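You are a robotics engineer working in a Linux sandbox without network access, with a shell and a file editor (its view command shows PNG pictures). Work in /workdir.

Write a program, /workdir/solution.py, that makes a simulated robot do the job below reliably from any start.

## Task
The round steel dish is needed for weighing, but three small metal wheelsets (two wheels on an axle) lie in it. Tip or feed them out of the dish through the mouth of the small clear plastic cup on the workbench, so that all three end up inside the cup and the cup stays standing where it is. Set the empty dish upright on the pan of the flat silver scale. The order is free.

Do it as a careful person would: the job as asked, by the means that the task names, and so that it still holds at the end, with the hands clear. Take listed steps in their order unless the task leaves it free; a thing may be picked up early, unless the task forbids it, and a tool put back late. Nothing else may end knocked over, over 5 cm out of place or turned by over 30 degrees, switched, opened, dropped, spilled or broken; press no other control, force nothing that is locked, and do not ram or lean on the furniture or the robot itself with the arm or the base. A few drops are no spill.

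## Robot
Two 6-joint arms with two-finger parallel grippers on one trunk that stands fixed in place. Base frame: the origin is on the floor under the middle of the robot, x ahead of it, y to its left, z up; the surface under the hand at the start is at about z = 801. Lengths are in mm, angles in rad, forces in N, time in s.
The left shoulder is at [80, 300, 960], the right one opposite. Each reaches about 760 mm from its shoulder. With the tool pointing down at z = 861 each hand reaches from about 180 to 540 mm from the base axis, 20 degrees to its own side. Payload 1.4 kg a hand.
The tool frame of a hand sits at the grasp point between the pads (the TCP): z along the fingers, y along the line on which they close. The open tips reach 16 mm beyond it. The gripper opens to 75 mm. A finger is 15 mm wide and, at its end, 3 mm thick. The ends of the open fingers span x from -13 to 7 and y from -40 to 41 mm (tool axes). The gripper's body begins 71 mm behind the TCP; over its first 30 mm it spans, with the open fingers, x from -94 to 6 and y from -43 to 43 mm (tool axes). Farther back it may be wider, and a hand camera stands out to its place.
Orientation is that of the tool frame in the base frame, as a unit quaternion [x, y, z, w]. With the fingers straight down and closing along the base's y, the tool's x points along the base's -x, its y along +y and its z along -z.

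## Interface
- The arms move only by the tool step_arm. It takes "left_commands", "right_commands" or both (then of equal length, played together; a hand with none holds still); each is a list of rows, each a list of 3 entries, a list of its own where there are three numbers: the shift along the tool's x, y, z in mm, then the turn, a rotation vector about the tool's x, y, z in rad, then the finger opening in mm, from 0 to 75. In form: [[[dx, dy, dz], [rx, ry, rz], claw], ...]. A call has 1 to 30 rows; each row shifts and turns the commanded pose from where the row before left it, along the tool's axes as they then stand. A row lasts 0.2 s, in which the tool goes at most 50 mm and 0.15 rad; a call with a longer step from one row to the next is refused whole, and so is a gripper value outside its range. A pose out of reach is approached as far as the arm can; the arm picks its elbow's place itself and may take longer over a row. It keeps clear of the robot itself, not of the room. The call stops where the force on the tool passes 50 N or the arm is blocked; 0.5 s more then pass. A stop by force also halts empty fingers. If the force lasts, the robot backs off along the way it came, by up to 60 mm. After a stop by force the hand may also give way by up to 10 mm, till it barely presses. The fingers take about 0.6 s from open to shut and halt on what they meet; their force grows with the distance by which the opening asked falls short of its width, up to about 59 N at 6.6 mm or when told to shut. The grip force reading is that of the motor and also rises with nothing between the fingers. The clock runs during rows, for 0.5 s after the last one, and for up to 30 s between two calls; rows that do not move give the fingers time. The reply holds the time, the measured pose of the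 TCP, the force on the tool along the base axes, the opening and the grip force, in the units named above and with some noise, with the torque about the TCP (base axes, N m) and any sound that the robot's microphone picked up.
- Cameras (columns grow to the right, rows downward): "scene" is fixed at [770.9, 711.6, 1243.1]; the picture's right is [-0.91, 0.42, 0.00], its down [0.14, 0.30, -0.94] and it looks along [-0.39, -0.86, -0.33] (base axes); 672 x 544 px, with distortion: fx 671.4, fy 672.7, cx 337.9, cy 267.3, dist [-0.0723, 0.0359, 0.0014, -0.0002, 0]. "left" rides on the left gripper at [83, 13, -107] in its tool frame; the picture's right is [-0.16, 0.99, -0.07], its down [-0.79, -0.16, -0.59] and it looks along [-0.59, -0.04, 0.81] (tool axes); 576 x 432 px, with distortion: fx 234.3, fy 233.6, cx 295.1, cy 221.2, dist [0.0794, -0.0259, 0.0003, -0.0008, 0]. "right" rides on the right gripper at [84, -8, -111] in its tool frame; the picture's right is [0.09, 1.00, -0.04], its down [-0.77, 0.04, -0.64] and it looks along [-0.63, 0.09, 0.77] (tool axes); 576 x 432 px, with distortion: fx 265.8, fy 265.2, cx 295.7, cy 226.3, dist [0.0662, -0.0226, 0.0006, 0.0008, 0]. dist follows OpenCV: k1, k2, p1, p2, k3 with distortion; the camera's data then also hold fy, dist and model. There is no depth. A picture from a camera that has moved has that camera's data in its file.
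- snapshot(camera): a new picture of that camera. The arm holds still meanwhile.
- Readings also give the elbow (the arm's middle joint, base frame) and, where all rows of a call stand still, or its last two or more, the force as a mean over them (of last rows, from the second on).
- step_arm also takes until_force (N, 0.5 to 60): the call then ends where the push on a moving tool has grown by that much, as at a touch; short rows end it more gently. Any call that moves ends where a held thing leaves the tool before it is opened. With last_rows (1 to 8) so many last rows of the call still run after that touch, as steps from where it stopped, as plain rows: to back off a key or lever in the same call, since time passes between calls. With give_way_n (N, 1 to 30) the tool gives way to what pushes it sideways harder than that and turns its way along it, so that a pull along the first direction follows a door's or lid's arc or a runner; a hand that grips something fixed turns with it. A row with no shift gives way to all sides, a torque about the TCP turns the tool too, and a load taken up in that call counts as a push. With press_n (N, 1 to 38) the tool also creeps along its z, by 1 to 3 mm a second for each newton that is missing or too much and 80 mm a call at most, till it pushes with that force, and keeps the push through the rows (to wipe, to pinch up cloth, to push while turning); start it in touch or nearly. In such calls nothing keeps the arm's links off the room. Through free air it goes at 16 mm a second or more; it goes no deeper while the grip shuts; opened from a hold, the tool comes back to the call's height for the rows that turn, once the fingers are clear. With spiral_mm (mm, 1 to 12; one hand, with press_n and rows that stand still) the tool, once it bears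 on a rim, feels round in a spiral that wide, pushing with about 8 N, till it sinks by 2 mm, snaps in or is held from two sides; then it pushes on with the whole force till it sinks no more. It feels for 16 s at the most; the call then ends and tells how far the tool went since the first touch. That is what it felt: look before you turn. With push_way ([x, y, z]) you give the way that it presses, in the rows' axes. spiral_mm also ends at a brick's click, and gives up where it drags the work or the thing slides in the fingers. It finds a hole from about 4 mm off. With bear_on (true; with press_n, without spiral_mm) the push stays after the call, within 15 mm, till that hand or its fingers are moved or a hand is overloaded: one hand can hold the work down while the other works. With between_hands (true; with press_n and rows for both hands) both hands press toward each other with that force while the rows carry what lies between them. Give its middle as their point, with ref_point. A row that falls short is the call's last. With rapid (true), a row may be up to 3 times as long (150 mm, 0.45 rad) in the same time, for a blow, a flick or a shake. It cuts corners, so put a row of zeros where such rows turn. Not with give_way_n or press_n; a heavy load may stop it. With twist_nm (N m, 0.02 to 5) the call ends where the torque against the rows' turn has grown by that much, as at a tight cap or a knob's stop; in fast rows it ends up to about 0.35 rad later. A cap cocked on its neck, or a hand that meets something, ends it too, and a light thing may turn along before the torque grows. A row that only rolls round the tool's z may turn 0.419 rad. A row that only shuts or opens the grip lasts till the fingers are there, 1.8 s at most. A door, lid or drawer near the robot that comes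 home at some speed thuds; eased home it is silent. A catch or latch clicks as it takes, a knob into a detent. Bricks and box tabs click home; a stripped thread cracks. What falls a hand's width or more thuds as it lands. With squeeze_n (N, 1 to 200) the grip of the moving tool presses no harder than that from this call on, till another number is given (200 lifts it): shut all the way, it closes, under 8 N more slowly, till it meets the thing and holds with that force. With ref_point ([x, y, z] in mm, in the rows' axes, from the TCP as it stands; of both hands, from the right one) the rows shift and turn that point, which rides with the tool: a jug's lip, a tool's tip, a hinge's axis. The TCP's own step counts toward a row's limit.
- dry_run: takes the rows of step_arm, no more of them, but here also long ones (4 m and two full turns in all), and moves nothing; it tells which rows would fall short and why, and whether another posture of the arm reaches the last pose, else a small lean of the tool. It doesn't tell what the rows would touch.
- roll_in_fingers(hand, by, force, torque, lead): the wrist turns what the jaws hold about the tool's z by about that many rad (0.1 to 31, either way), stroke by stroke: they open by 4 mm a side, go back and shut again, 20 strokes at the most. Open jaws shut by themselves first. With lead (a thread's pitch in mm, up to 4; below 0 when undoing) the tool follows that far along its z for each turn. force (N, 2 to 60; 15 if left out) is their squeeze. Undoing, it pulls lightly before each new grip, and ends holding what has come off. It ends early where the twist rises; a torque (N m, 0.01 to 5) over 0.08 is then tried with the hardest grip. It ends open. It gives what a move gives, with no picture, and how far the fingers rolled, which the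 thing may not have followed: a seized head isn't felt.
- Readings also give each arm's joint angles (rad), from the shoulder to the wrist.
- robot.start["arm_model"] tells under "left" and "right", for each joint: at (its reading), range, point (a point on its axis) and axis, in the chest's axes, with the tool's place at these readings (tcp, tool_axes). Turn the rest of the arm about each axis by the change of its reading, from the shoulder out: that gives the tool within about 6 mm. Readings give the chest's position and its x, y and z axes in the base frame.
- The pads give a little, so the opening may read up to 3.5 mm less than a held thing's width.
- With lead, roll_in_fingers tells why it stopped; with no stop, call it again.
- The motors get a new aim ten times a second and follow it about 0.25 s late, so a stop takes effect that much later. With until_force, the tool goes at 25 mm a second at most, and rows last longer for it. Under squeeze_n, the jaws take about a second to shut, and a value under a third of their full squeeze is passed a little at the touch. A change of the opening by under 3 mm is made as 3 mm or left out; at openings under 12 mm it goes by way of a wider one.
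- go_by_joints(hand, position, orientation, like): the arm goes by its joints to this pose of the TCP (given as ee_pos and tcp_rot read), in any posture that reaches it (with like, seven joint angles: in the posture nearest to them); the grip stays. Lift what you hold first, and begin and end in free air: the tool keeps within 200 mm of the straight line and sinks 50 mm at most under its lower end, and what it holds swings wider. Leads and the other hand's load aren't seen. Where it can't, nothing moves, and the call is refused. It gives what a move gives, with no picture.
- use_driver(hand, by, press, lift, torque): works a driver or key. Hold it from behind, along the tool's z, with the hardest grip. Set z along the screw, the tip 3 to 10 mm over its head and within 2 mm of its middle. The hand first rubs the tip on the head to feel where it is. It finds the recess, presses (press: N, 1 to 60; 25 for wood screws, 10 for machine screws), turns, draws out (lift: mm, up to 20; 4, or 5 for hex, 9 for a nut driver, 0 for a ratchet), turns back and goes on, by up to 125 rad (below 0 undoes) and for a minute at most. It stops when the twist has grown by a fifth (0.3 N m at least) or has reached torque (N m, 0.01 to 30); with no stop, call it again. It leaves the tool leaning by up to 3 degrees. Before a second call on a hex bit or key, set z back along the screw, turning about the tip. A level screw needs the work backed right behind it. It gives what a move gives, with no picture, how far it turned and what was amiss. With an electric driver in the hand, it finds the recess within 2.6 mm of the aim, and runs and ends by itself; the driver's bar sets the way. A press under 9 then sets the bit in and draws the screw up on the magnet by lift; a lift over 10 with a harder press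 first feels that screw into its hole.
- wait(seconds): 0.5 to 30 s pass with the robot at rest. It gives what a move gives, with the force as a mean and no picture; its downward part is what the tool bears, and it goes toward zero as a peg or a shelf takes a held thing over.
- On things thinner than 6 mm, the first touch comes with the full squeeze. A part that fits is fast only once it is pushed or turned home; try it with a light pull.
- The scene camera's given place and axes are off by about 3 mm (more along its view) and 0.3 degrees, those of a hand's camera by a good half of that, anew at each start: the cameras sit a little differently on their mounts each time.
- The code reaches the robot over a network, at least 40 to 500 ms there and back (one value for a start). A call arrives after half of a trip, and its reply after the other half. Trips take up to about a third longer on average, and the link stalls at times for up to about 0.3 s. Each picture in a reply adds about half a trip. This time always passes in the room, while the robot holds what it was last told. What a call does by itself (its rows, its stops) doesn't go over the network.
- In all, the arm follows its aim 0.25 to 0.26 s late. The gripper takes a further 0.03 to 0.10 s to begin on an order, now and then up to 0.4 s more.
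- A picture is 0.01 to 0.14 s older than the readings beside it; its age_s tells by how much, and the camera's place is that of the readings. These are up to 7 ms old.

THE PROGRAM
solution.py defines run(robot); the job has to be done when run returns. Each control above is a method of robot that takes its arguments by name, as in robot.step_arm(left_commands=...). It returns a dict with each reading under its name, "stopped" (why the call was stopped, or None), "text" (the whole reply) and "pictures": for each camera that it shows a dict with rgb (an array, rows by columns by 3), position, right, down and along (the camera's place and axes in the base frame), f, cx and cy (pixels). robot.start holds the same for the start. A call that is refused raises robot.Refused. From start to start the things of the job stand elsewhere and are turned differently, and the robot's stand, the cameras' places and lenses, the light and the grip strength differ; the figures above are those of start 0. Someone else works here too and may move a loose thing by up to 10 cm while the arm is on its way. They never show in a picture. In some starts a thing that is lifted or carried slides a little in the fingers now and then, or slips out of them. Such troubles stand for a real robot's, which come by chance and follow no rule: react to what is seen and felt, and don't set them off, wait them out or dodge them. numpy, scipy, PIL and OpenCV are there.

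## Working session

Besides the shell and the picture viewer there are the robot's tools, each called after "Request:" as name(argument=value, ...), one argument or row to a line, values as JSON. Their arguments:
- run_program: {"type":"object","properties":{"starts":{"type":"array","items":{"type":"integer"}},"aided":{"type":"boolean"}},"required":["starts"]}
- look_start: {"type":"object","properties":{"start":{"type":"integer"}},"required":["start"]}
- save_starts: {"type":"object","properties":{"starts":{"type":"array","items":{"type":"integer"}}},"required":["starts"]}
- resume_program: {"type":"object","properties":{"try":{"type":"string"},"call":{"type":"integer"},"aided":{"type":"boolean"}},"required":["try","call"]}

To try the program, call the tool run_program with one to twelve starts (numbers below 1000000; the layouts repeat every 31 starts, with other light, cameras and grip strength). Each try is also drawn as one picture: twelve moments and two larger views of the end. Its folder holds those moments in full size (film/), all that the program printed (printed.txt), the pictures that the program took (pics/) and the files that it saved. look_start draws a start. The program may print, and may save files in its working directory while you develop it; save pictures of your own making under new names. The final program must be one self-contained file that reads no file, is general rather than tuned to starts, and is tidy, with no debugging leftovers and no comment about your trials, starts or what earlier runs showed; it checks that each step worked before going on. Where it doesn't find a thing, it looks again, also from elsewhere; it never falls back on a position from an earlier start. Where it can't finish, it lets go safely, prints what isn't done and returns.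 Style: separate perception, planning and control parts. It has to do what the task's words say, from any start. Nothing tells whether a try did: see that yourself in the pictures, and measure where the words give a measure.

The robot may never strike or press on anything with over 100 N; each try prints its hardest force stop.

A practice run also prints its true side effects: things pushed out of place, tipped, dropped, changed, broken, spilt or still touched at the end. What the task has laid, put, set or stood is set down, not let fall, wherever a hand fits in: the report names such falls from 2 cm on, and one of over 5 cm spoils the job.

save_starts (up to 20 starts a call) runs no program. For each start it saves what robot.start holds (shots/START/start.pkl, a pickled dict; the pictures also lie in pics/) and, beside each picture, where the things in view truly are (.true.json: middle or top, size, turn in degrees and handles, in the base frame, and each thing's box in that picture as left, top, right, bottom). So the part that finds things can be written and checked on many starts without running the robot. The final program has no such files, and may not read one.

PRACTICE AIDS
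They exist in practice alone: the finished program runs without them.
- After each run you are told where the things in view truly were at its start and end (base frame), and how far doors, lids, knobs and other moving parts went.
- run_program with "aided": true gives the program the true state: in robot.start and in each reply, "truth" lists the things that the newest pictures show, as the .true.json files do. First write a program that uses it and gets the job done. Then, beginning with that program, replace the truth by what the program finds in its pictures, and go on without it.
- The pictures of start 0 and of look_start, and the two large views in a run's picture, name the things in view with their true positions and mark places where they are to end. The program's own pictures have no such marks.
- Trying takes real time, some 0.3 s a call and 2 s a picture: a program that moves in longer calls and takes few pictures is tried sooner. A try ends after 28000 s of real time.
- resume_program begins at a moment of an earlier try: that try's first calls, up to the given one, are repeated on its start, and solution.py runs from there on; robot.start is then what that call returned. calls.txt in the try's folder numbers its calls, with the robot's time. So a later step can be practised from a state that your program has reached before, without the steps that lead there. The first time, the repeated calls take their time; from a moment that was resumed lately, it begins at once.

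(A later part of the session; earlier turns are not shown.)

```bash
cd /workdir && cat src/p0.py src/p1.py
```

```text
"""Feed three wheelsets from a steel dish into a cup, then stand the dish on a scale.

Perception fits outline models of the dish, cup and scale to pictures and finds the wheelsets.
Planning holds the arm's kinematics and chooses viewpoints, grasps and routes.
Control moves the soft arms and does the job step by step, checking each step by sight or touch.
Lengths are in mm and angles in rad, in the base frame.
"""
from contextlib import suppress
from copy import copy
from dataclasses import dataclass, replace
from functools import cached_property
from itertools import chain, product
from operator import itemgetter

import cv2
import numpy as np
from scipy.ndimage import gaussian_filter1d
from scipy.spatial.transform import Rotation

NOMINAL_BENCH = 801.0
UP = np.array([0.0, 0.0, 1.0])
TIP = np.array([-1.0, 0.0, 16.0])       # middle of the fingertips, tool frame


def rot(vector):
    return Rotation.from_rotvec(vector).as_matrix()


def rotvec(matrix):
    return Rotation.from_matrix(matrix).as_rotvec()


def heading(angle):
    """Level unit vector(s) at the given angle(s) from the base's x axis."""
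    return np.stack([np.cos(angle), np.sin(angle), np.zeros_like(angle)], -1)


def wrap(angle, period=2 * np.pi):
    return (angle + period / 2) % period - period / 2


def apart(a, b):
    """Level distance between two points."""
    return float(np.hypot(a[0] - b[0], a[1] - b[1]))


def at_height(point, z):
    return np.array([point[0], point[1], z], float)


class Stuck(Exception):
    """The job cannot be taken further."""


# ======================================================================
# Perception
# ======================================================================

EDGE, OUTERMOST_EDGE, LIGHT_LINE, DARK_LINE = range(4)
EXPECTED_MARK = 0.48    # agreement that is enough for a thing seen just where it was expected


def sample(image, uv):
    """Bilinear values of an image at pixel positions of shape (rows, columns, 2)."""
    return cv2.remap(image, uv.astype(np.float32), None, cv2.INTER_LINEAR)


def blur(image, sigma):
    return cv2.GaussianBlur(image, (0, 0), sigma)


def level_grid(centre, half, step):
    """Square grid of points round a centre; rows run along y, columns along x."""
    ticks = np.arange(-int(half / step), int(half / step) + 1) * step
    x, y = np.meshgrid(ticks, ticks)
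    return np.stack([x, y, 0 * x], -1) + centre


def peaks(score, spacing, count):
    """Row and column of the highest local maxima."""
    top = (score >= cv2.dilate(score, np.ones((spacing, spacing)))) & (score > 0)
    return sorted(zip(*np.nonzero(top)), key=lambda at: -score[at])[:count]


class View:
    """One picture, its camera model and the part that the gripper leaves free."""

    def __init__(self, picture, hand=None):
        self.origin = np.array(picture["position"], float)
        self.axes = Rotation.from_matrix([picture[k] for k in ("right", "down", "along")]).as_matrix()
        self.focal = np.array([picture["f"], picture.get("fy", picture["f"])])
        self.middle = np.array([picture["cx"], picture["cy"]])
        self.dist = picture.get("dist", np.zeros(5))
        self.colour = np.log(np.asarray(picture["rgb"], np.float32) + 20)
        self.grey = self.colour.mean(2)
        self.free = np.zeros_like(self.grey)
        self.free[3:-3, 3:-3] = 1
        self.on_hand = hand is not None
        self.pivot = self.origin
        if self.on_hand:
            self._hide_gripper(*hand)

    def _hide_gripper(self, position, axes, gap):
        self.pivot = position + axes @ TIP
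        hulls = [[(x, y, z) for x in (-94, 10) for y in (-62, 62) for z in (-55, -100)]]
        for side in (1, -1):
            hulls.append([(x, side * (gap / 2 + y), z)
                          for xs, ys, z in (((-8, 7), (-2, 5), 18), ((-45, 10), (-2, 25), -55))
                          for x in xs for y in ys])
        for hull in hulls:
            self._hide(np.array(hull) @ axes.T + position)

    def _hide(self, points, lean=None):
        corners = self.project(points, lean, limit=np.inf)
        cv2.fillConvexPoly(self.free, cv2.convexHull(corners.astype(np.int32)), 0)

    def without(self, model, pose):
        """This view with a round thing blanked out."""
        other = copy(self)
        other.free = self.free.copy()
        rings = [circle(model.RADIUS + 4, model.HEIGHT, 24, EDGE), circle(model.FOOT_RADIUS + 3, model.FOOT, 24, EDGE)]
        other._hide(pose.place(np.vstack(rings)[:, :3]), pose.lean)
        other.strokes = self.strokes * other.free[..., None]
        return other

    def relative(self, pose, other):
        """Where one thing's foot lies from another's, though each was fitted with a lean of its own."""
        turn = rot([*other.lean, 0]).T @ rot([*pose.lean, 0])
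        return turn @ (pose.foot - self.pivot) + self.pivot - other.foot

    def shows(self, points):
        return sample(self.free, self.project(points)) > 0.5

    def project(self, points, lean=None, limit=3.0):
        """Pixels of points. `lean` is the error in the hand's attitude, about its fingertips."""
        if lean is not None:
            points = (points - self.pivot) @ rot([*lean, 0]).T + self.pivot
        local = (points - self.origin) @ self.axes.T
        depth = np.maximum(local[..., 2], 1)
        x, y = local[..., 0] / depth, local[..., 1] / depth
        k1, k2, p1, p2, k3 = self.dist
        r = np.minimum(x * x + y * y, 3.0)
        gain = np.where(r < limit, 1 + r * (k1 + r * (k2 + r * k3)), 2)
        u = x * gain + 2 * p1 * x * y + p2 * (r + 2 * x * x)
        v = y * gain + 2 * p2 * x * y + p1 * (r + 2 * y * y)
        return np.clip(np.stack([u, v], -1) * self.focal + self.middle, -9000, 9000)

    def normals(self, points, tangents, lean=None):
        """Pixels of curve points and the curve's unit normals in the picture."""
        uv = self.project(points, lean)
        along = self.project(points + 0.5 * tangents, lean) - uv
        along /= np.linalg.norm(along, axis=-1, keepdims=True) + 1e-9
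        return uv, along[..., ::-1] * [1, -1]

    @cached_property
    def strokes(self):
        """Direction of the local contrast as a doubled angle, of length 0 (flat) to 1."""
        smooth = blur(self.grey, 0.8)
        gy, gx = np.gradient(smooth)
        power = blur(gx * gx + gy * gy, 0.8)
        field = blur(np.dstack([gx * gx - gy * gy, 2 * gx * gy]), 0.8)
        return field * (self.free / (power + 2 * self.noise ** 2))[..., None]

    @cached_property
    def noise(self):
        """Brightness slope that grain alone produces."""
        slope = np.hypot(*np.gradient(blur(self.grey, 0.8)))
        lit = (self.free > 0) & (self.grey >= np.median(self.grey))
        return max(float(np.median(slope[lit])), 0.003)


@dataclass
class Pose:
    """Where a thing stands: its foot, its size against the nominal one and its turn."""
    foot: np.ndarray
    size: float = 1.0
    yaw: float = 0.0
    lean: tuple = (0.0, 0.0)
    score: float = 0.0

    def at(self, foot):
        return replace(self, foot=foot)

    def place(self, points):
        return np.asarray(points, float) @ rot(UP * self.yaw).T * self.size + self.foot

    def local(self, points):
        return (points - self.foot) @ rot(UP * self.yaw) / self.size


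def curve(points, tangents, kind, weight):
    """Rows of a model outline: point, tangent, kind of mark and weight."""
    ones = np.ones(len(points))
    return np.column_stack([points, tangents * ones[:, None], kind * ones, weight * ones])


def circle(radius, height, count, kind, weight=1.0, centre=(0, 0)):
    angles = np.arange(count) * 2 * np.pi / count
    return curve(heading(angles) * radius + [*centre, height], heading(angles + np.pi / 2), kind, weight)


class Dish:
    name, pass_mark = "dish", 0.64
    RADIUS, HEIGHT, FLOOR_RADIUS, FLOOR = 76.0, 44.0, 64.6, 14.5
    FOOT_RADIUS, FOOT = 65.0, 11.0
    turns = False

    @classmethod
    def outline(cls, eye):
        floor = circle(cls.FLOOR_RADIUS, cls.FLOOR, 72, OUTERMOST_EDGE)
        sight = eye - floor[:, :3]
        at_rim = floor[:, :2] + sight[:, :2] * (cls.HEIGHT - cls.FLOOR) / sight[:, 2:]
        inside = np.linalg.norm(at_rim, axis=1) < cls.RADIUS - 9
        return np.vstack([circle(cls.RADIUS, cls.HEIGHT, 90, OUTERMOST_EDGE), floor[inside]])

    @classmethod
    def floor(cls, pose):
        return pose.at(pose.place(UP * cls.FLOOR))


class Cup:
    name, pass_mark = "cup", 0.48
    RADIUS, HEIGHT, FOOT_RADIUS, FOOT, TOP_RADIUS = 26.1, 51.3, 19.2, 1.0, 26.6
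    RINGS = (9.7, 19.1, 27.4, 34.7)
    turns = False

    @classmethod
    def outline(cls, eye):
        flare = (cls.TOP_RADIUS - cls.FOOT_RADIUS) / cls.HEIGHT
        bearing = np.arctan2(eye[1], eye[0])
        grazing = (cls.FOOT_RADIUS + flare * eye[2]) / max(np.hypot(*eye[:2]), 1)
        foot = circle(cls.FOOT_RADIUS, 1.0, 32, EDGE, 0.5)
        parts = [circle(cls.RADIUS, cls.HEIGHT, 60, LIGHT_LINE),
                 foot[foot[:, :3] @ heading(bearing) > grazing * cls.FOOT_RADIUS]]
        parts += [circle(cls.FOOT_RADIUS + flare * h, h, 32, DARK_LINE, 0.25) for h in cls.RINGS]
        if grazing < 0.8:
            for side in (1, -1):
                out = heading(bearing + side * np.arccos(grazing))
                points = [out * (cls.FOOT_RADIUS + flare * h) + UP * h for h in cls.RINGS]
                parts.append(curve(points, out * flare + UP, EDGE, 2.0))
        return np.vstack(parts)


class Scale:
    name, pass_mark = "scale", 0.48
    HALF, CORNER, HEIGHT, PAN = np.array([112.6, 87.2]), 21.5, 18.5, 18.5
    DISPLAY, DISPLAY_HALF = (-89.0, 0.0), np.array([12.4, 31.2])
    BUTTON, BUTTON_RADIUS = (-89.3, -57.0), 9.5
    turns = True

    @classmethod
    def outline(cls, eye):
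        parts = [circle(cls.BUTTON_RADIUS, cls.HEIGHT, 16, EDGE, centre=cls.BUTTON)]
        for quarter, signs in enumerate([(1, 1), (-1, 1), (-1, -1), (1, -1)]):
            arc = circle(cls.CORNER, cls.HEIGHT, 24, EDGE, centre=(cls.HALF - cls.CORNER) * signs)
            parts.append(arc[6 * quarter + 1:6 * quarter + 6])
            out, along = heading(quarter * np.pi / 2), heading((quarter + 1) * np.pi / 2)
            for centre, half, cut, step in (((0, 0), cls.HALF, cls.CORNER, 7), (cls.DISPLAY, cls.DISPLAY_HALF, 3, 5)):
                length = abs(along[:2]) @ half - cut
                marks = np.linspace(-length, length, round(2 * length / step) + 1)
                middle = out * (abs(out[:2]) @ half) + [*centre, cls.HEIGHT]
                parts.append(curve(middle + np.outer(marks, along), along, EDGE, 1.0))
        return np.vstack(parts)

    @classmethod
    def pan(cls, pose):
        return replace(pose, foot=pose.place([cls.PAN, 0, cls.HEIGHT]), yaw=0.0)


def trace(view, outline, pose):
    return view.normals(pose.place(outline[:, :3]), outline[:, 3:6] @ rot(UP * pose.yaw).T, pose.lean)


def pattern(normals, weight):
    """Expected strokes, weighted so that a perfect match sums to 1 and plain stripes to 0."""
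    x, y = normals.T
    strokes = np.column_stack([x * x - y * y, 2 * x * y])
    strokes -= weight @ strokes / (weight.sum() + 1e-9)
    return strokes * weight[:, None] / (weight @ (strokes ** 2).sum(1) + 1e-9)


def agreement(view, model, pose):
    """How well the picture's contrast follows the model's outline, from 0 to 1."""
    outline = model.outline(pose.local(view.origin))
    uv, normals = trace(view, outline, pose)
    shown = sample(view.free, uv[None])[0] * outline[:, 7]
    match = np.sum(sample(view.strokes, uv[None])[0] * pattern(normals, shown))
    return float(match * min(shown.sum() / (0.75 * outline[:, 7].sum()), 1))


def candidates(view, model, guess, reach, yaws, count):
    """Slide the outline over the bench round a guess; the places where it fits best."""
    step = 2.0
    cells = int(reach / step)
    rim = int(np.hypot(*model.outline(UP * 500)[:, :2].T).max() * guess.size / step) + 2
    pixel = np.linalg.norm(view.origin - guess.foot) / view.focal[0]
    field = blur(view.strokes, max(1.5 / pixel, 0.6))
    layers, found = {}, []
    for yaw in yaws:
        pose = replace(guess, yaw=yaw)
        outline = model.outline(pose.local(view.origin))
        weights = pattern(trace(view, outline, pose)[1], outline[:, 7])
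        score = np.zeros((2 * cells + 1,) * 2, np.float32)
        for offset, weight in zip(pose.place(outline[:, :3]) - pose.foot, weights.astype(np.float32)):
            height = round(offset[2])
            if height not in layers:
                grid = level_grid(guess.foot + UP * offset[2], (cells + rim) * step, step)
                layers[height] = cv2.split(sample(field, view.project(grid, guess.lean)))
            column, row = np.round(offset[:2] / step).astype(int) + rim
            for layer, part in zip(layers[height], weight):
                score += part * layer[row:row + 2 * cells + 1, column:column + 2 * cells + 1]
        for row, column in peaks(score, 7, count):
            foot = guess.foot + step * np.array([column - cells, row - cells, 0])
            found.append(replace(pose, foot=foot, score=score[row, column]))
    return sorted(found, key=lambda p: -p.score)[:count]


def match_marks(view, outline, pose, window):
    """For each outline point the nearest strong mark across it: pixel, normal and weight."""
    uv, normals = trace(view, outline, pose)
    offsets = np.arange(-2 * window - 3, 2 * window + 3.1, 0.25)
    across = uv[:, None] + offsets[:, None] * normals[:, None]
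    along = normals[:, None, ::-1] * [1, -1]
    profile = sum(sample(view.grey, across + shift * along) for shift in (-1.2, 0, 1.2)) / 3
    slope = 4 * np.gradient(gaussian_filter1d(profile, 3, axis=1), axis=1)
    bend = 8 * np.gradient(gaussian_filter1d(slope, 3, axis=1), axis=1)
    beyond = cv2.dilate(abs(slope), np.uint8([np.arange(-36, 37) < -9])).clip(0)
    response = np.choose(outline[:, 6:7].astype(int), [abs(slope), abs(slope) - 1.2 * beyond, -bend, bend]).clip(0)
    response *= cv2.erode(sample(view.free, across), np.ones((1, 13))) > 0.99
    crest = response >= cv2.dilate(response, np.ones((1, 3)))
    best = np.argmax(np.sqrt(response) * crest * np.exp(-0.5 * (offsets / window) ** 2), axis=1)
    rows = np.arange(len(uv))
    strength = response[rows, best] ** 2
    return across[rows, best], normals, outline[:, 7] * strength / (strength + 4 * view.noise ** 2)


def refine(view, model, start, prior, spread):
    """Fit the outline to the picture. `spread` bounds height, size and lean about the prior."""
    def pack(pose):
        return np.array([*pose.foot, pose.size, pose.yaw, *pose.lean])

    def unpack(values):
        return Pose(values[:3], values[3], values[4], tuple(values[5:]))

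    def pixels(values):
        return view.project(unpack(values).place(outline[:, :3]), values[5:])

    height, size, lean = spread
    turn = 1 if model.turns else 1e-5
    lean = lean if view.on_hand else 1e-5
    firmness = np.array([1e3, 1e3, height, size, turn, lean, lean]) ** -2.0
    nudges = np.array([0.1, 0.1, 0.1, 1e-3, 1e-3, 1e-3, 1e-3])
    values = pack(start)
    for window in (5, 4, 3, 2.5, 2, 1.5, 1.5):
        outline = model.outline(unpack(values).local(view.origin))
        marks, normals, weight = match_marks(view, outline, unpack(values), window)
        here = pixels(values)
        jacobian = np.column_stack([((pixels(values + d) - here) * normals).sum(1) for d in np.diag(nudges)]) / nudges
        miss = ((marks - here) * normals).sum(1)
        change = np.zeros(7)
        for tolerance in (window, window / 2, window / 3):
            trust = 0.5 * weight / (1 + ((miss - jacobian @ change) / tolerance) ** 2)
            change = np.linalg.solve((jacobian.T * trust) @ jacobian + np.diag(firmness),
                                     jacobian.T @ (trust * miss) + firmness * (pack(prior) - values))
        values = values + change
    pose = unpack(values)
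    return replace(pose, score=agreement(view, model, pose))


def best_fit(view, model, starts, guess, spread):
    """Refine the most promising starts and keep the best, allowing for how plausible it is."""
    def merit(pose):
        strain = ((pose.foot[2] - guess.foot[2]) / spread[0]) ** 2
        strain += np.sum(np.subtract(pose.lean, guess.lean) ** 2) / spread[2] ** 2
        return pose.score - 0.01 * strain

    fits = [refine(view, model, start, guess, spread) for start in sorted(starts, key=lambda p: -p.score)[:8]]
    return max(fits, key=merit, default=replace(guess, score=0.0))


def locate(view, model, guess, reach, height=9.0, lean=0.05):
    """Best fit within reach of a guess whose height and lean are that uncertain."""
    def steps(sigma, step):
        return np.arange(-round(1.8 * sigma / step), round(1.8 * sigma / step) + 1) * step

    leans = steps(lean, 0.08) if view.on_hand else [0]
    yaws = guess.yaw + steps(min(reach / 400, 0.3) * model.turns, 0.08)
    starts = [replace(guess, score=1.0)]
    for rise, *tilt in product(steps(height, 9), leans, leans):
        variant = replace(guess, foot=guess.foot + UP * rise, lean=tuple(np.add(guess.lean, tilt)))
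        starts += candidates(view, model, variant, reach, yaws, 2)
    return best_fit(view, model, starts, guess, (height, 1e-4, lean))


def convincing(model, pose, guess):
    return pose.score >= (EXPECTED_MARK if apart(pose.foot, guess.foot) < 15 else model.pass_mark)


def held_dish(view, expected):
    """The dish in the fingers, which may have slid or swung; as expected if the picture does not tell."""
    for reach, lean in ((25, 0.08), (45, 0.2)):
        dish = locate(view, Dish, expected, reach, lean=lean)
        if convincing(Dish, dish, expected):
            return dish
    return expected


def scan(view, model, bench, height=9.0):
    """Best fit anywhere in front of the robot, on a bench of known height and size."""
    yaws = np.arange(-0.8, 0.81, 0.08) if model.turns else [0.0]
    starts = []
    for x, y, rise in product((340, 480, 620), np.arange(-420, 421, 140), (-8, 0, 8) if height > 4 else (0,)):
        tile = Pose(np.array([x, y, bench.foot[2] + rise]), bench.size)
        if view.shows(level_grid(tile.foot, 70, 70)).any():
            starts += candidates(view, model, tile, 74, yaws, 2)
    return best_fit(view, model, starts, Pose(bench.foot, bench.size), (height, 1e-4, 0.05))


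def scan_all_sizes(view, model):
    """First sighting. The workplace scales as a whole, which ties a thing's size to its distance."""
    fits = [scan(view, model, Pose(np.array([480, 0, NOMINAL_BENCH * size]), size))
            for size in np.arange(0.88, 1.13, 0.03)]
    pose = max(fits, key=lambda p: p.score)
    ratio = view.origin[2] / (NOMINAL_BENCH * pose.size + view.origin[2] - pose.foot[2])
    return replace(pose, foot=view.origin + ratio * (pose.foot - view.origin), size=ratio * pose.size)
```

```bash
cd /workdir && cat src/p2.py src/p3.py
```

```text
@dataclass
class Wheelset:
    centre: np.ndarray
    yaw: float
    score: float
    floor: Pose
    RADIUS, HALF_GAUGE = 5.6, 9.0

    def spine(self):
        """Its two wheels and its middle."""
        return self.centre + np.outer([-1, 0, 1], self.HALF_GAUGE * heading(self.yaw))

    def distance(self, other):
        return min(apart(a, b) for a, b in product(self.spine(), other.spine()))


def wheel_kernels(yaw, slant, step):
    """Filters for the left and right half of a wheel's silhouette, seen from a slant."""
    along, across = heading(yaw)[:2], heading(yaw + np.pi / 2)[:2]
    disc = 5.0 * heading(np.linspace(0, 2 * np.pi, 24))[:, :2] @ [across, slant]
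    corners = np.vstack([disc + 2 * along, disc - 2 * along]) / step + 16
    shape = np.zeros((33, 33), np.float32)
    cv2.fillConvexPoly(shape, cv2.convexHull((16 * corners).astype(np.int32)), 1, shift=4)
    gy, gx = np.gradient(blur(shape, 0.8))
    length = np.hypot(gx, gy) + 1e-9
    side = level_grid(0, 16, 1)[..., :2] @ across
    return [[part / length * half / (length * half).sum() for part in (gx * gx - gy * gy, 2 * gx * gy)]
            for half in (side > 3, side < -3)]


def find_wheelsets(view, floor, reach):
    """Wheelsets lying within reach of `floor.foot`: two wheel outlines joined by a dark axle."""
    step = 0.75
    grid = level_grid(UP * Wheelset.RADIUS, reach + 15, step)
    uv = view.project(floor.place(grid), floor.lean)
    grey = blur(sample(view.grey, uv), 0.7)
    usable = cv2.erode(sample(view.free, uv), np.ones((5, 5))) > 0.99
    inside = usable & (np.hypot(grid[..., 0], grid[..., 1]) <= reach)
    if not inside.any():
        return []
    gy, gx = np.gradient(grey, step)
    field = [part * usable / (np.hypot(gx, gy) + 0.025) ** 2 for part in (gx * gx - gy * gy, 2 * gx * gy)]
    damping = usable / (1 + np.hypot(gx, gy) / 0.05)
    xx, yy, xy = (blur(g * damping, 2.6 / step) for g in (gx * gx, gy * gy, gx * gy))
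    spots = np.sqrt(((xx + yy) / 2 - 1.04 * np.hypot((xx - yy) / 2, xy)).clip(0))
    spots = (spots - np.median(spots[inside])).clip(0)
    eye = floor.local(view.origin)

    def shifted(image, yaw, along, across=0.0):
        dx, dy, _ = (along * heading(yaw) + across * heading(yaw + np.pi / 2)) / step
        return cv2.warpAffine(image, np.array([[1, 0, -dx], [0, 1, -dy]]), image.shape[::-1])

    yaws = np.radians(np.arange(0, 180, 5))
    scores = []
    for yaw in yaws:
        halves = [sum(cv2.filter2D(f, -1, k) for f, k in zip(field, kernels)).clip(0)
                  for kernels in wheel_kernels(yaw, eye[:2] / eye[2], step)]
        wheel = np.sqrt(spots) * np.cbrt((halves[0] + 0.05) * (halves[1] + 0.05)) * inside
        one, other = (shifted(wheel, yaw, end * Wheelset.HALF_GAUGE) for end in (1, -1))
        left, middle, right = (np.mean([shifted(grey, yaw, a, b) for a in (-2.5, 0, 2.5)], 0) for b in (-3.5, 0, 3.5))
        axle = ((left + right) / 2 - middle - 0.15 * abs(left - right)).clip(0)
        scores.append(np.sqrt(one * other) * axle / (axle + 0.06))
    best, turn = np.max(scores, 0), np.argmax(scores, 0)
    found = []
    for at in peaks(best, 7, 12):
        wheelset = Wheelset(floor.place(grid[at]), yaws[turn[at]] + floor.yaw, float(best[at]), floor)
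        if all(wheelset.distance(other) > 8 for other in found):
            found.append(wheelset)
    return found


def wheelsets_in_dish(view, dish):
    return [w for w in find_wheelsets(view, Dish.floor(dish), Dish.FLOOR_RADIUS - 2) if w.score > 0.033]


def wheelsets_on_bench(view, floor, cup, scale):
    found = find_wheelsets(view.without(Cup, cup), floor, 100)
    return [w for w in found if w.score > 0.06 and (abs(scale.local(w.centre)[:2]) > Scale.HALF - 10).any()]


def wheelset_between_fingers(view, expected, floor_height):
    """A wheelset seen anew with the fingertips on the floor, whose height is then known by touch."""
    for found in find_wheelsets(view, expected.floor.at(at_height(expected.centre, floor_height)), 22):
        if found.score > 0.04 and apart(found.centre, expected.centre) < 11:
            return found
    return None


# ======================================================================
# Planning
# ======================================================================

FINGERS_DOWN = np.diag([-1.0, 1.0, -1.0])
EYE = np.array([83.0, 0, -123])     # about where a hand's camera sits from the fingertips
WALL_SLOPE = 0.36       # the dish's wall against the upright
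NEAREST_STAND = 390.0   # the dish is stood no nearer to the bench's front edge than about where the hands start
WHEEL_OPENING, RIM_OPENING = 25.0, 24.0


class Kinematics:
    """The six working joints of one arm; poses are those of the fingertips."""

    def __init__(self, start, side):
        model = start["arm_model"][side]
        chest, turn = np.array(start["chest position"]), np.array(start["chest axes"])
        self.used = [i for i, axis in enumerate(model["axis"]) if np.linalg.norm(axis) > 0.5]
        self.rest, self.limits, points, axes = (np.array(model[k])[self.used] for k in ("at", "range", "point", "axis"))
        self.points = points @ turn + chest
        self.axes = axes @ turn / np.linalg.norm(axes, axis=1)[:, None]
        self.tool = Rotation.from_matrix((np.array(model["tool_axes"]) @ turn).T).as_matrix()
        self.tip = np.array(model["tcp"]) @ turn + chest + self.tool @ TIP
        upper_arm, forearm = np.diff(self.points[1:4], axis=0)
        bend = np.arctan2(np.linalg.norm(np.cross(upper_arm, forearm)), upper_arm @ forearm)
        self.limits += [0.015, -0.015]
        self.limits[2, 0] = self.rest[2] - bend + 0.2       # the elbow is never quite straight

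    def bearing(self, point):
        """Direction from the shoulder to a point."""
        return np.arctan2(point[1] - self.points[0, 1], point[0] - self.points[0, 0])

    def forward(self, joints):
        """Fingertip position, tool axes and Jacobian."""
        turn, shift, points, axes = np.eye(3), np.zeros(3), [], []
        for point, axis, step in zip(self.points, self.axes, rot(self.axes * (joints - self.rest)[:, None])):
            points.append(turn @ point + shift)
            axes.append(turn @ axis)
            turn, shift = turn @ step, shift + turn @ (point - step @ point)
        tip = turn @ self.tip + shift
        return tip, turn @ self.tool, np.hstack([np.cross(axes, tip - np.array(points)), axes]).T

    def inverse(self, tip, axes, seed=None):
        """Joint angles for a pose. Where it is out of reach, the attitude gives way before the position."""
        joints = np.array([self.bearing(tip) * self.axes[0, 2], *self.rest[1:]]) if seed is None else seed
        weights = np.array([1, 1, 1, 30, 30, 30])
        for _ in range(30):
            here, turn, jacobian = self.forward(joints)
            miss = np.concatenate([tip - here, rotvec(axes @ turn.T)]) * weights
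            jacobian = jacobian * weights[:, None]
            for _ in range(3):
                step = np.linalg.solve(jacobian.T @ jacobian + 4 * np.eye(6), jacobian.T @ miss)
                blocked = np.where(step < 0, joints <= self.limits[:, 0], joints >= self.limits[:, 1])
                jacobian[:, blocked] = 0
            joints = np.clip(joints + step / max(abs(step).max() / 0.3, 1), *self.limits.T)
            if abs(step).max() < 1e-4:
                break
        return joints

    def reaches(self, tip, axes):
        joints = self.inverse(tip, axes)
        margin = np.minimum(joints - self.limits[:, 0], self.limits[:, 1] - joints)
        return np.linalg.norm(self.forward(joints)[0] - tip) < 0.1 and margin.min() > 0.035 and margin[2] > 0.2

    def rows(self, start, goal, step):
        """Shifts and turns in the tool's axes that turn all joints evenly from start to goal."""
        count = 1
        while True:
            poses = [self.forward(joints)[:2] for joints in np.linspace(start, goal, count + 1)]
            rows = np.array([((tip - axes @ TIP - last) @ last_axes + TIP, rotvec(last_axes.T @ axes))
                             for (last, last_axes), (tip, axes) in zip(poses, poses[1:])])
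            excess = (np.linalg.norm(rows, axis=2) / [step, 0.1]).max()
            if excess <= 1:
                return rows.tolist()
            count = int(count * excess) + 1


def attitude(yaw, tilt, roll=0.0):
    """Tool axes with the fingers pointing down, tilted by `tilt` towards the heading `yaw`."""
    return rot(UP * yaw) @ rot([0, -tilt, 0]) @ rot(UP * roll) @ FINGERS_DOWN


def as_read(axes, pose):
    """The tool axes to ask for so that they truly stand like this towards a thing."""
    return rot([*pose.lean, 0]) @ axes


def viewpoint(kin, tip, roll=0.0):
    """The most upright pose with the fingertips here, or as near to here as the arm gets."""
    bearing = kin.bearing(tip)
    for back, tilt in product(range(0, 600, 25), np.arange(0, 0.9, 0.04)):
        pose = tip - back * heading(bearing), attitude(bearing, tilt, roll)
        if kin.reaches(*pose):
            return pose
    raise Stuck("no place to look from is in reach")


def plan_look(kin, point, height, roll, jaws_open):
    """A pose with the fingertips at a height from which the camera sees a point clear of the fingers."""
    for tilt in np.arange(0, 0.9, 0.04):
        axes = attitude(kin.bearing(point), tilt, roll)
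        eye, sight = axes @ EYE, axes @ [-0.45 if jaws_open else -0.34, 0, 1]
        tip = point - eye + sight * (height + eye[2] - point[2]) / sight[2]
        if kin.reaches(tip, axes):
            return tip, axes
    return viewpoint(kin, at_height(point, height), roll)


def finger_points(tip, axes, opening):
    """Points on the outside of the two wedge-shaped fingers."""
    back, side, share = (part.ravel() for part in np.meshgrid(range(0, 70, 6), (1, -1), np.linspace(0, 1, 4)))
    points = [6 + 0.09 * back - share * (12 + 0.89 * back), side * (opening / 2 + 3 + 0.29 * back), -back]
    return (axes @ points).T + tip


def room_in_dish(points, dish):
    """Least distance of points from the inside of the dish's wall; below 0 when beyond it."""
    x, y, z = dish.local(points).T
    wall = Dish.FLOOR_RADIUS - 1 + (z - Dish.FLOOR) * np.tan(WALL_SLOPE)
    return np.maximum(wall - np.hypot(x, y), z - Dish.HEIGHT).min() * dish.size


def room_beside(points, model, pose):
    """Least distance of points from a round thing that they have to come down beside."""
    x, y, z = pose.local(points).T
    return np.maximum(np.hypot(x, y) - model.RADIUS - 1, z - model.HEIGHT).min() * pose.size


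def free_for_dish(foot, cup, scale):
    """Whether the dish can stand on the bench here without touching the cup or the scale."""
    from_scale = np.hypot(*(abs(scale.local(foot)[:2]) - Scale.HALF).clip(0))
    return min(from_scale, np.hypot(*cup.local(foot)[:2]) - Cup.RADIUS) > Dish.RADIUS + 12


@dataclass
class Pinch:
    """A wheelset and the fingertip pose for taking it."""
    wheelset: Wheelset
    tip: np.ndarray
    axes: np.ndarray

    @property
    def overhang(self):
        """How far its middle lies from the fingertips towards the camera."""
        return (self.wheelset.centre - self.tip)[:2] @ self.axes[:2, 0]

    def following(self, wheelset):
        return Pinch(wheelset, self.tip + wheelset.centre - self.wheelset.centre, self.axes)


def pinch_options(wheelset, bearing):
    """Tool axes with the jaws about across the axle, each with the costs and places of the fingertips."""
    skews, tilts = (0, 0.25, -0.25, 0.5, -0.5), np.arange(-0.1, 0.75, 0.1)
    for flip, skew, tilt, stretch in product((0, np.pi), skews, tilts, (0, 0.15, 0.3, 0.45)):
        yaw = wheelset.yaw + flip + skew
        twist = wrap(yaw - bearing)
        if abs(twist) > 2.0 or (stretch and abs(twist) < 0.5):
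            continue
        axes = rot(-np.sign(twist) * stretch * heading(yaw)) @ attitude(yaw, tilt)     # leaning sideways adds reach
        height = wheelset.floor.foot[2] + abs(axes[2, :2]) @ [6, WHEEL_OPENING / 2 + 3]
        cost, places = abs(tilt - 0.2) + 2 * abs(skew) + 0.3 * abs(twist) + 5 * stretch, []
        for end, aside in product((1, -1), (0, 3, -3, 6, -6)):
            along = heading(wheelset.yaw + flip) * (end * 7 * wheelset.floor.size + 6 * (tilt - 0.3))
            tip = at_height(wheelset.centre + along + aside * axes[:, 1], height)
            places.append((cost + 0.4 * (end < 0) + 0.1 * abs(aside), tip))
        yield axes, places


def plan_pinch(kin, wheelset, neighbours, dish, cup):
    """The best way to take a wheelset by one wheel, clear of the dish's wall, the cup and the others."""
    in_dish = apart(wheelset.centre, dish.foot) < Dish.FLOOR_RADIUS * dish.size
    others = [part for other in neighbours if other is not wheelset for part in other.spine()]

    def crowding(tip, axes):
        points = finger_points(tip, axes, WHEEL_OPENING)
        room = [room_beside(points, Cup, cup) - 4,
                room_in_dish(points, dish) if in_dish else room_beside(points, Dish, dish),
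                *(np.linalg.norm(points - part, axis=1).min() - 6 for part in others)]
        return 0.25 * sum(max(2 - gap, 0) for gap in room) if room[0] > -4 else np.inf

    options = [min(((cost + crowding(tip, axes), tip, axes) for cost, tip in places), key=itemgetter(0))
               for axes, places in pinch_options(wheelset, kin.bearing(wheelset.centre))]
    for cost, tip, axes in sorted(options, key=itemgetter(0)):
        if cost < np.inf and kin.reaches(tip + 45 * UP, as_read(axes, wheelset.floor)):
            return Pinch(wheelset, tip, as_read(axes, wheelset.floor))
    return None


def plan_search(centre):
    """Places on the bench to look at, nearest first."""
    spots = sorted(level_grid(centre, 220, 110).reshape(-1, 3), key=lambda spot: apart(spot, centre))
    return [spot for spot in spots if 270 < spot[0] < 660 and abs(spot[1]) < 440]


def plan_release(kin, cup, overhang):
    """Fingertip pose just inside the cup's mouth, with the fingers and the held wheelset evenly clear of it."""
    tip = cup.place(UP * (Cup.HEIGHT - 8)) + 0.7 * overhang * heading(kin.bearing(cup.foot))
    for tilt in np.arange(0.3, 0.8, 0.04):
        axes = as_read(attitude(kin.bearing(tip), tilt), cup)
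        if kin.reaches(tip + 35 * UP, axes):
            return tip, axes
    raise Stuck("the cup is out of reach")


def route_round(start, goal, cup):
    """Places of the dish on the shorter way from start to goal that keeps clear of the cup."""
    keep = (Dish.RADIUS + Cup.RADIUS) * cup.size + 22
    first, last = (np.arctan2(*(end - cup.foot)[1::-1]) for end in (start, goal))
    leave, enter = (np.arccos(min(keep / apart(end, cup.foot), 1)) for end in (start, goal))
    routes = []
    for sense in (1, -1):
        sweep = sense * (last - first) % (2 * np.pi)
        arc = np.linspace(leave, sweep - enter, 8) if leave < sweep - enter else []
        corners = np.array([start, *(cup.foot + keep * heading(first + sense * a) for a in arc), goal])
        run = np.concatenate([[0], np.cumsum(np.linalg.norm(np.diff(corners[:, :2], axis=0), axis=1))])
        marks = np.linspace(0, run[-1], int(run[-1] / 12) + 2)
        route = np.column_stack([np.interp(marks, run, corners[:, 0]), np.interp(marks, run, corners[:, 1]),
                                 np.linspace(start[2], goal[2], len(marks))])
        towards_edge = min(start[0] - 40, goal[0] - 105) - route[:, 0].min()
        routes.append((run[-1] + 3 * max(towards_edge, 0), route))
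    return min(routes, key=itemgetter(0))[1]


@dataclass
class Hold:
    """The fingertips' pose against the dish's foot, in axes that swing with the arm."""
    offset: np.ndarray
    axes: np.ndarray

    @classmethod
    def on_rim(cls, size, side, flip, tilt):
        """Astride the wall, at the heading `side` from the dish's middle."""
        down = -(heading(side) * np.sin(WALL_SLOPE) + UP * np.cos(WALL_SLOPE))
        across = flip * (heading(side) * np.cos(WALL_SLOPE) - UP * np.sin(WALL_SLOPE))
        rim = heading(side) * (Dish.RADIUS - 1) + UP * Dish.HEIGHT
        axes = np.column_stack([np.cross(across, down), across, down])
        return cls(size * (rim + 20 * down), axes @ rot([0, -tilt, 0]))

    @classmethod
    def seen(cls, kin, tip, axes, dish):
        back = rot(-UP * kin.bearing(dish.foot))
        return cls(back @ (tip - dish.foot), back @ rot([*dish.lean, 0]).T @ axes)

    def depth(self, size):
        """How far the fingertips reach below the rim."""
        return Dish.HEIGHT * size - self.offset[2]

    def hand(self, kin, dish):
        """The fingertip pose that goes with a pose of the dish."""
        swing = rot(UP * kin.bearing(dish.foot))
        return dish.foot + swing @ self.offset, as_read(swing @ self.axes, dish)

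    def dish(self, tip, axes, size):
        """The pose of the dish that goes with a fingertip pose."""
        turn = axes @ self.axes.T
        lean = np.cross(UP, turn @ UP)
        return Pose(tip - rot(-lean) @ turn @ self.offset, size, lean=tuple(lean[:2]))


def plan_carry(kin, dish, cup, goal):
    """A hold on the rim with which the arm can take the dish to the goal, best with its camera facing the way."""
    options = product((0, 0.3, -0.3, 0.6, -0.6, 0.9, -0.9), (1, -1), (0.15, 0, 0.3, -0.15, 0.45))
    farthest = max(route_round(dish.foot, goal, cup), key=lambda foot: apart(foot, kin.points[0]))
    ahead = np.sign(kin.bearing(goal) - kin.bearing(dish.foot))
    for side, flip, tilt in sorted(options, key=lambda o: abs(o[0]) + 0.5 * (o[1] != ahead) + 2 * abs(o[2] - 0.15)):
        hold = Hold.on_rim(dish.size, np.pi + side, flip, tilt)
        if room_beside(finger_points(*hold.hand(kin, dish), RIM_OPENING), Cup, cup) < 12:
            continue
        if all(kin.reaches(*hold.hand(kin, dish.at(foot + 45 * UP))) for foot in (farthest, dish.foot, goal)):
            return hold
    return None


def plan_stopover(bringer, placer, dish, cup, scale):
    """A free place near the dish's way to which one arm can bring it and from which the other can go on."""
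    pan, shoulder = Scale.pan(scale).foot, placer.points[0]
    route = route_round(dish.foot, pan, cup)
    reach = min(apart(dish.foot, shoulder) - 25, 630)
    spots = [spot for spot in level_grid(at_height((dish.foot + pan) / 2, dish.foot[2]), 200, 20).reshape(-1, 3)
             if apart(spot, shoulder) < reach and spot[0] > NEAREST_STAND and free_for_dish(spot, cup, scale)]
    spots.sort(key=lambda spot: apart(spot, dish.foot) + 3 * min(apart(spot, foot) for foot in route))
    for spot in spots:
        if plan_carry(placer, dish.at(spot), cup, pan) and plan_carry(bringer, dish, cup, spot):
            return dish.at(spot)
    raise Stuck("neither arm can bring the dish to the pan")
```

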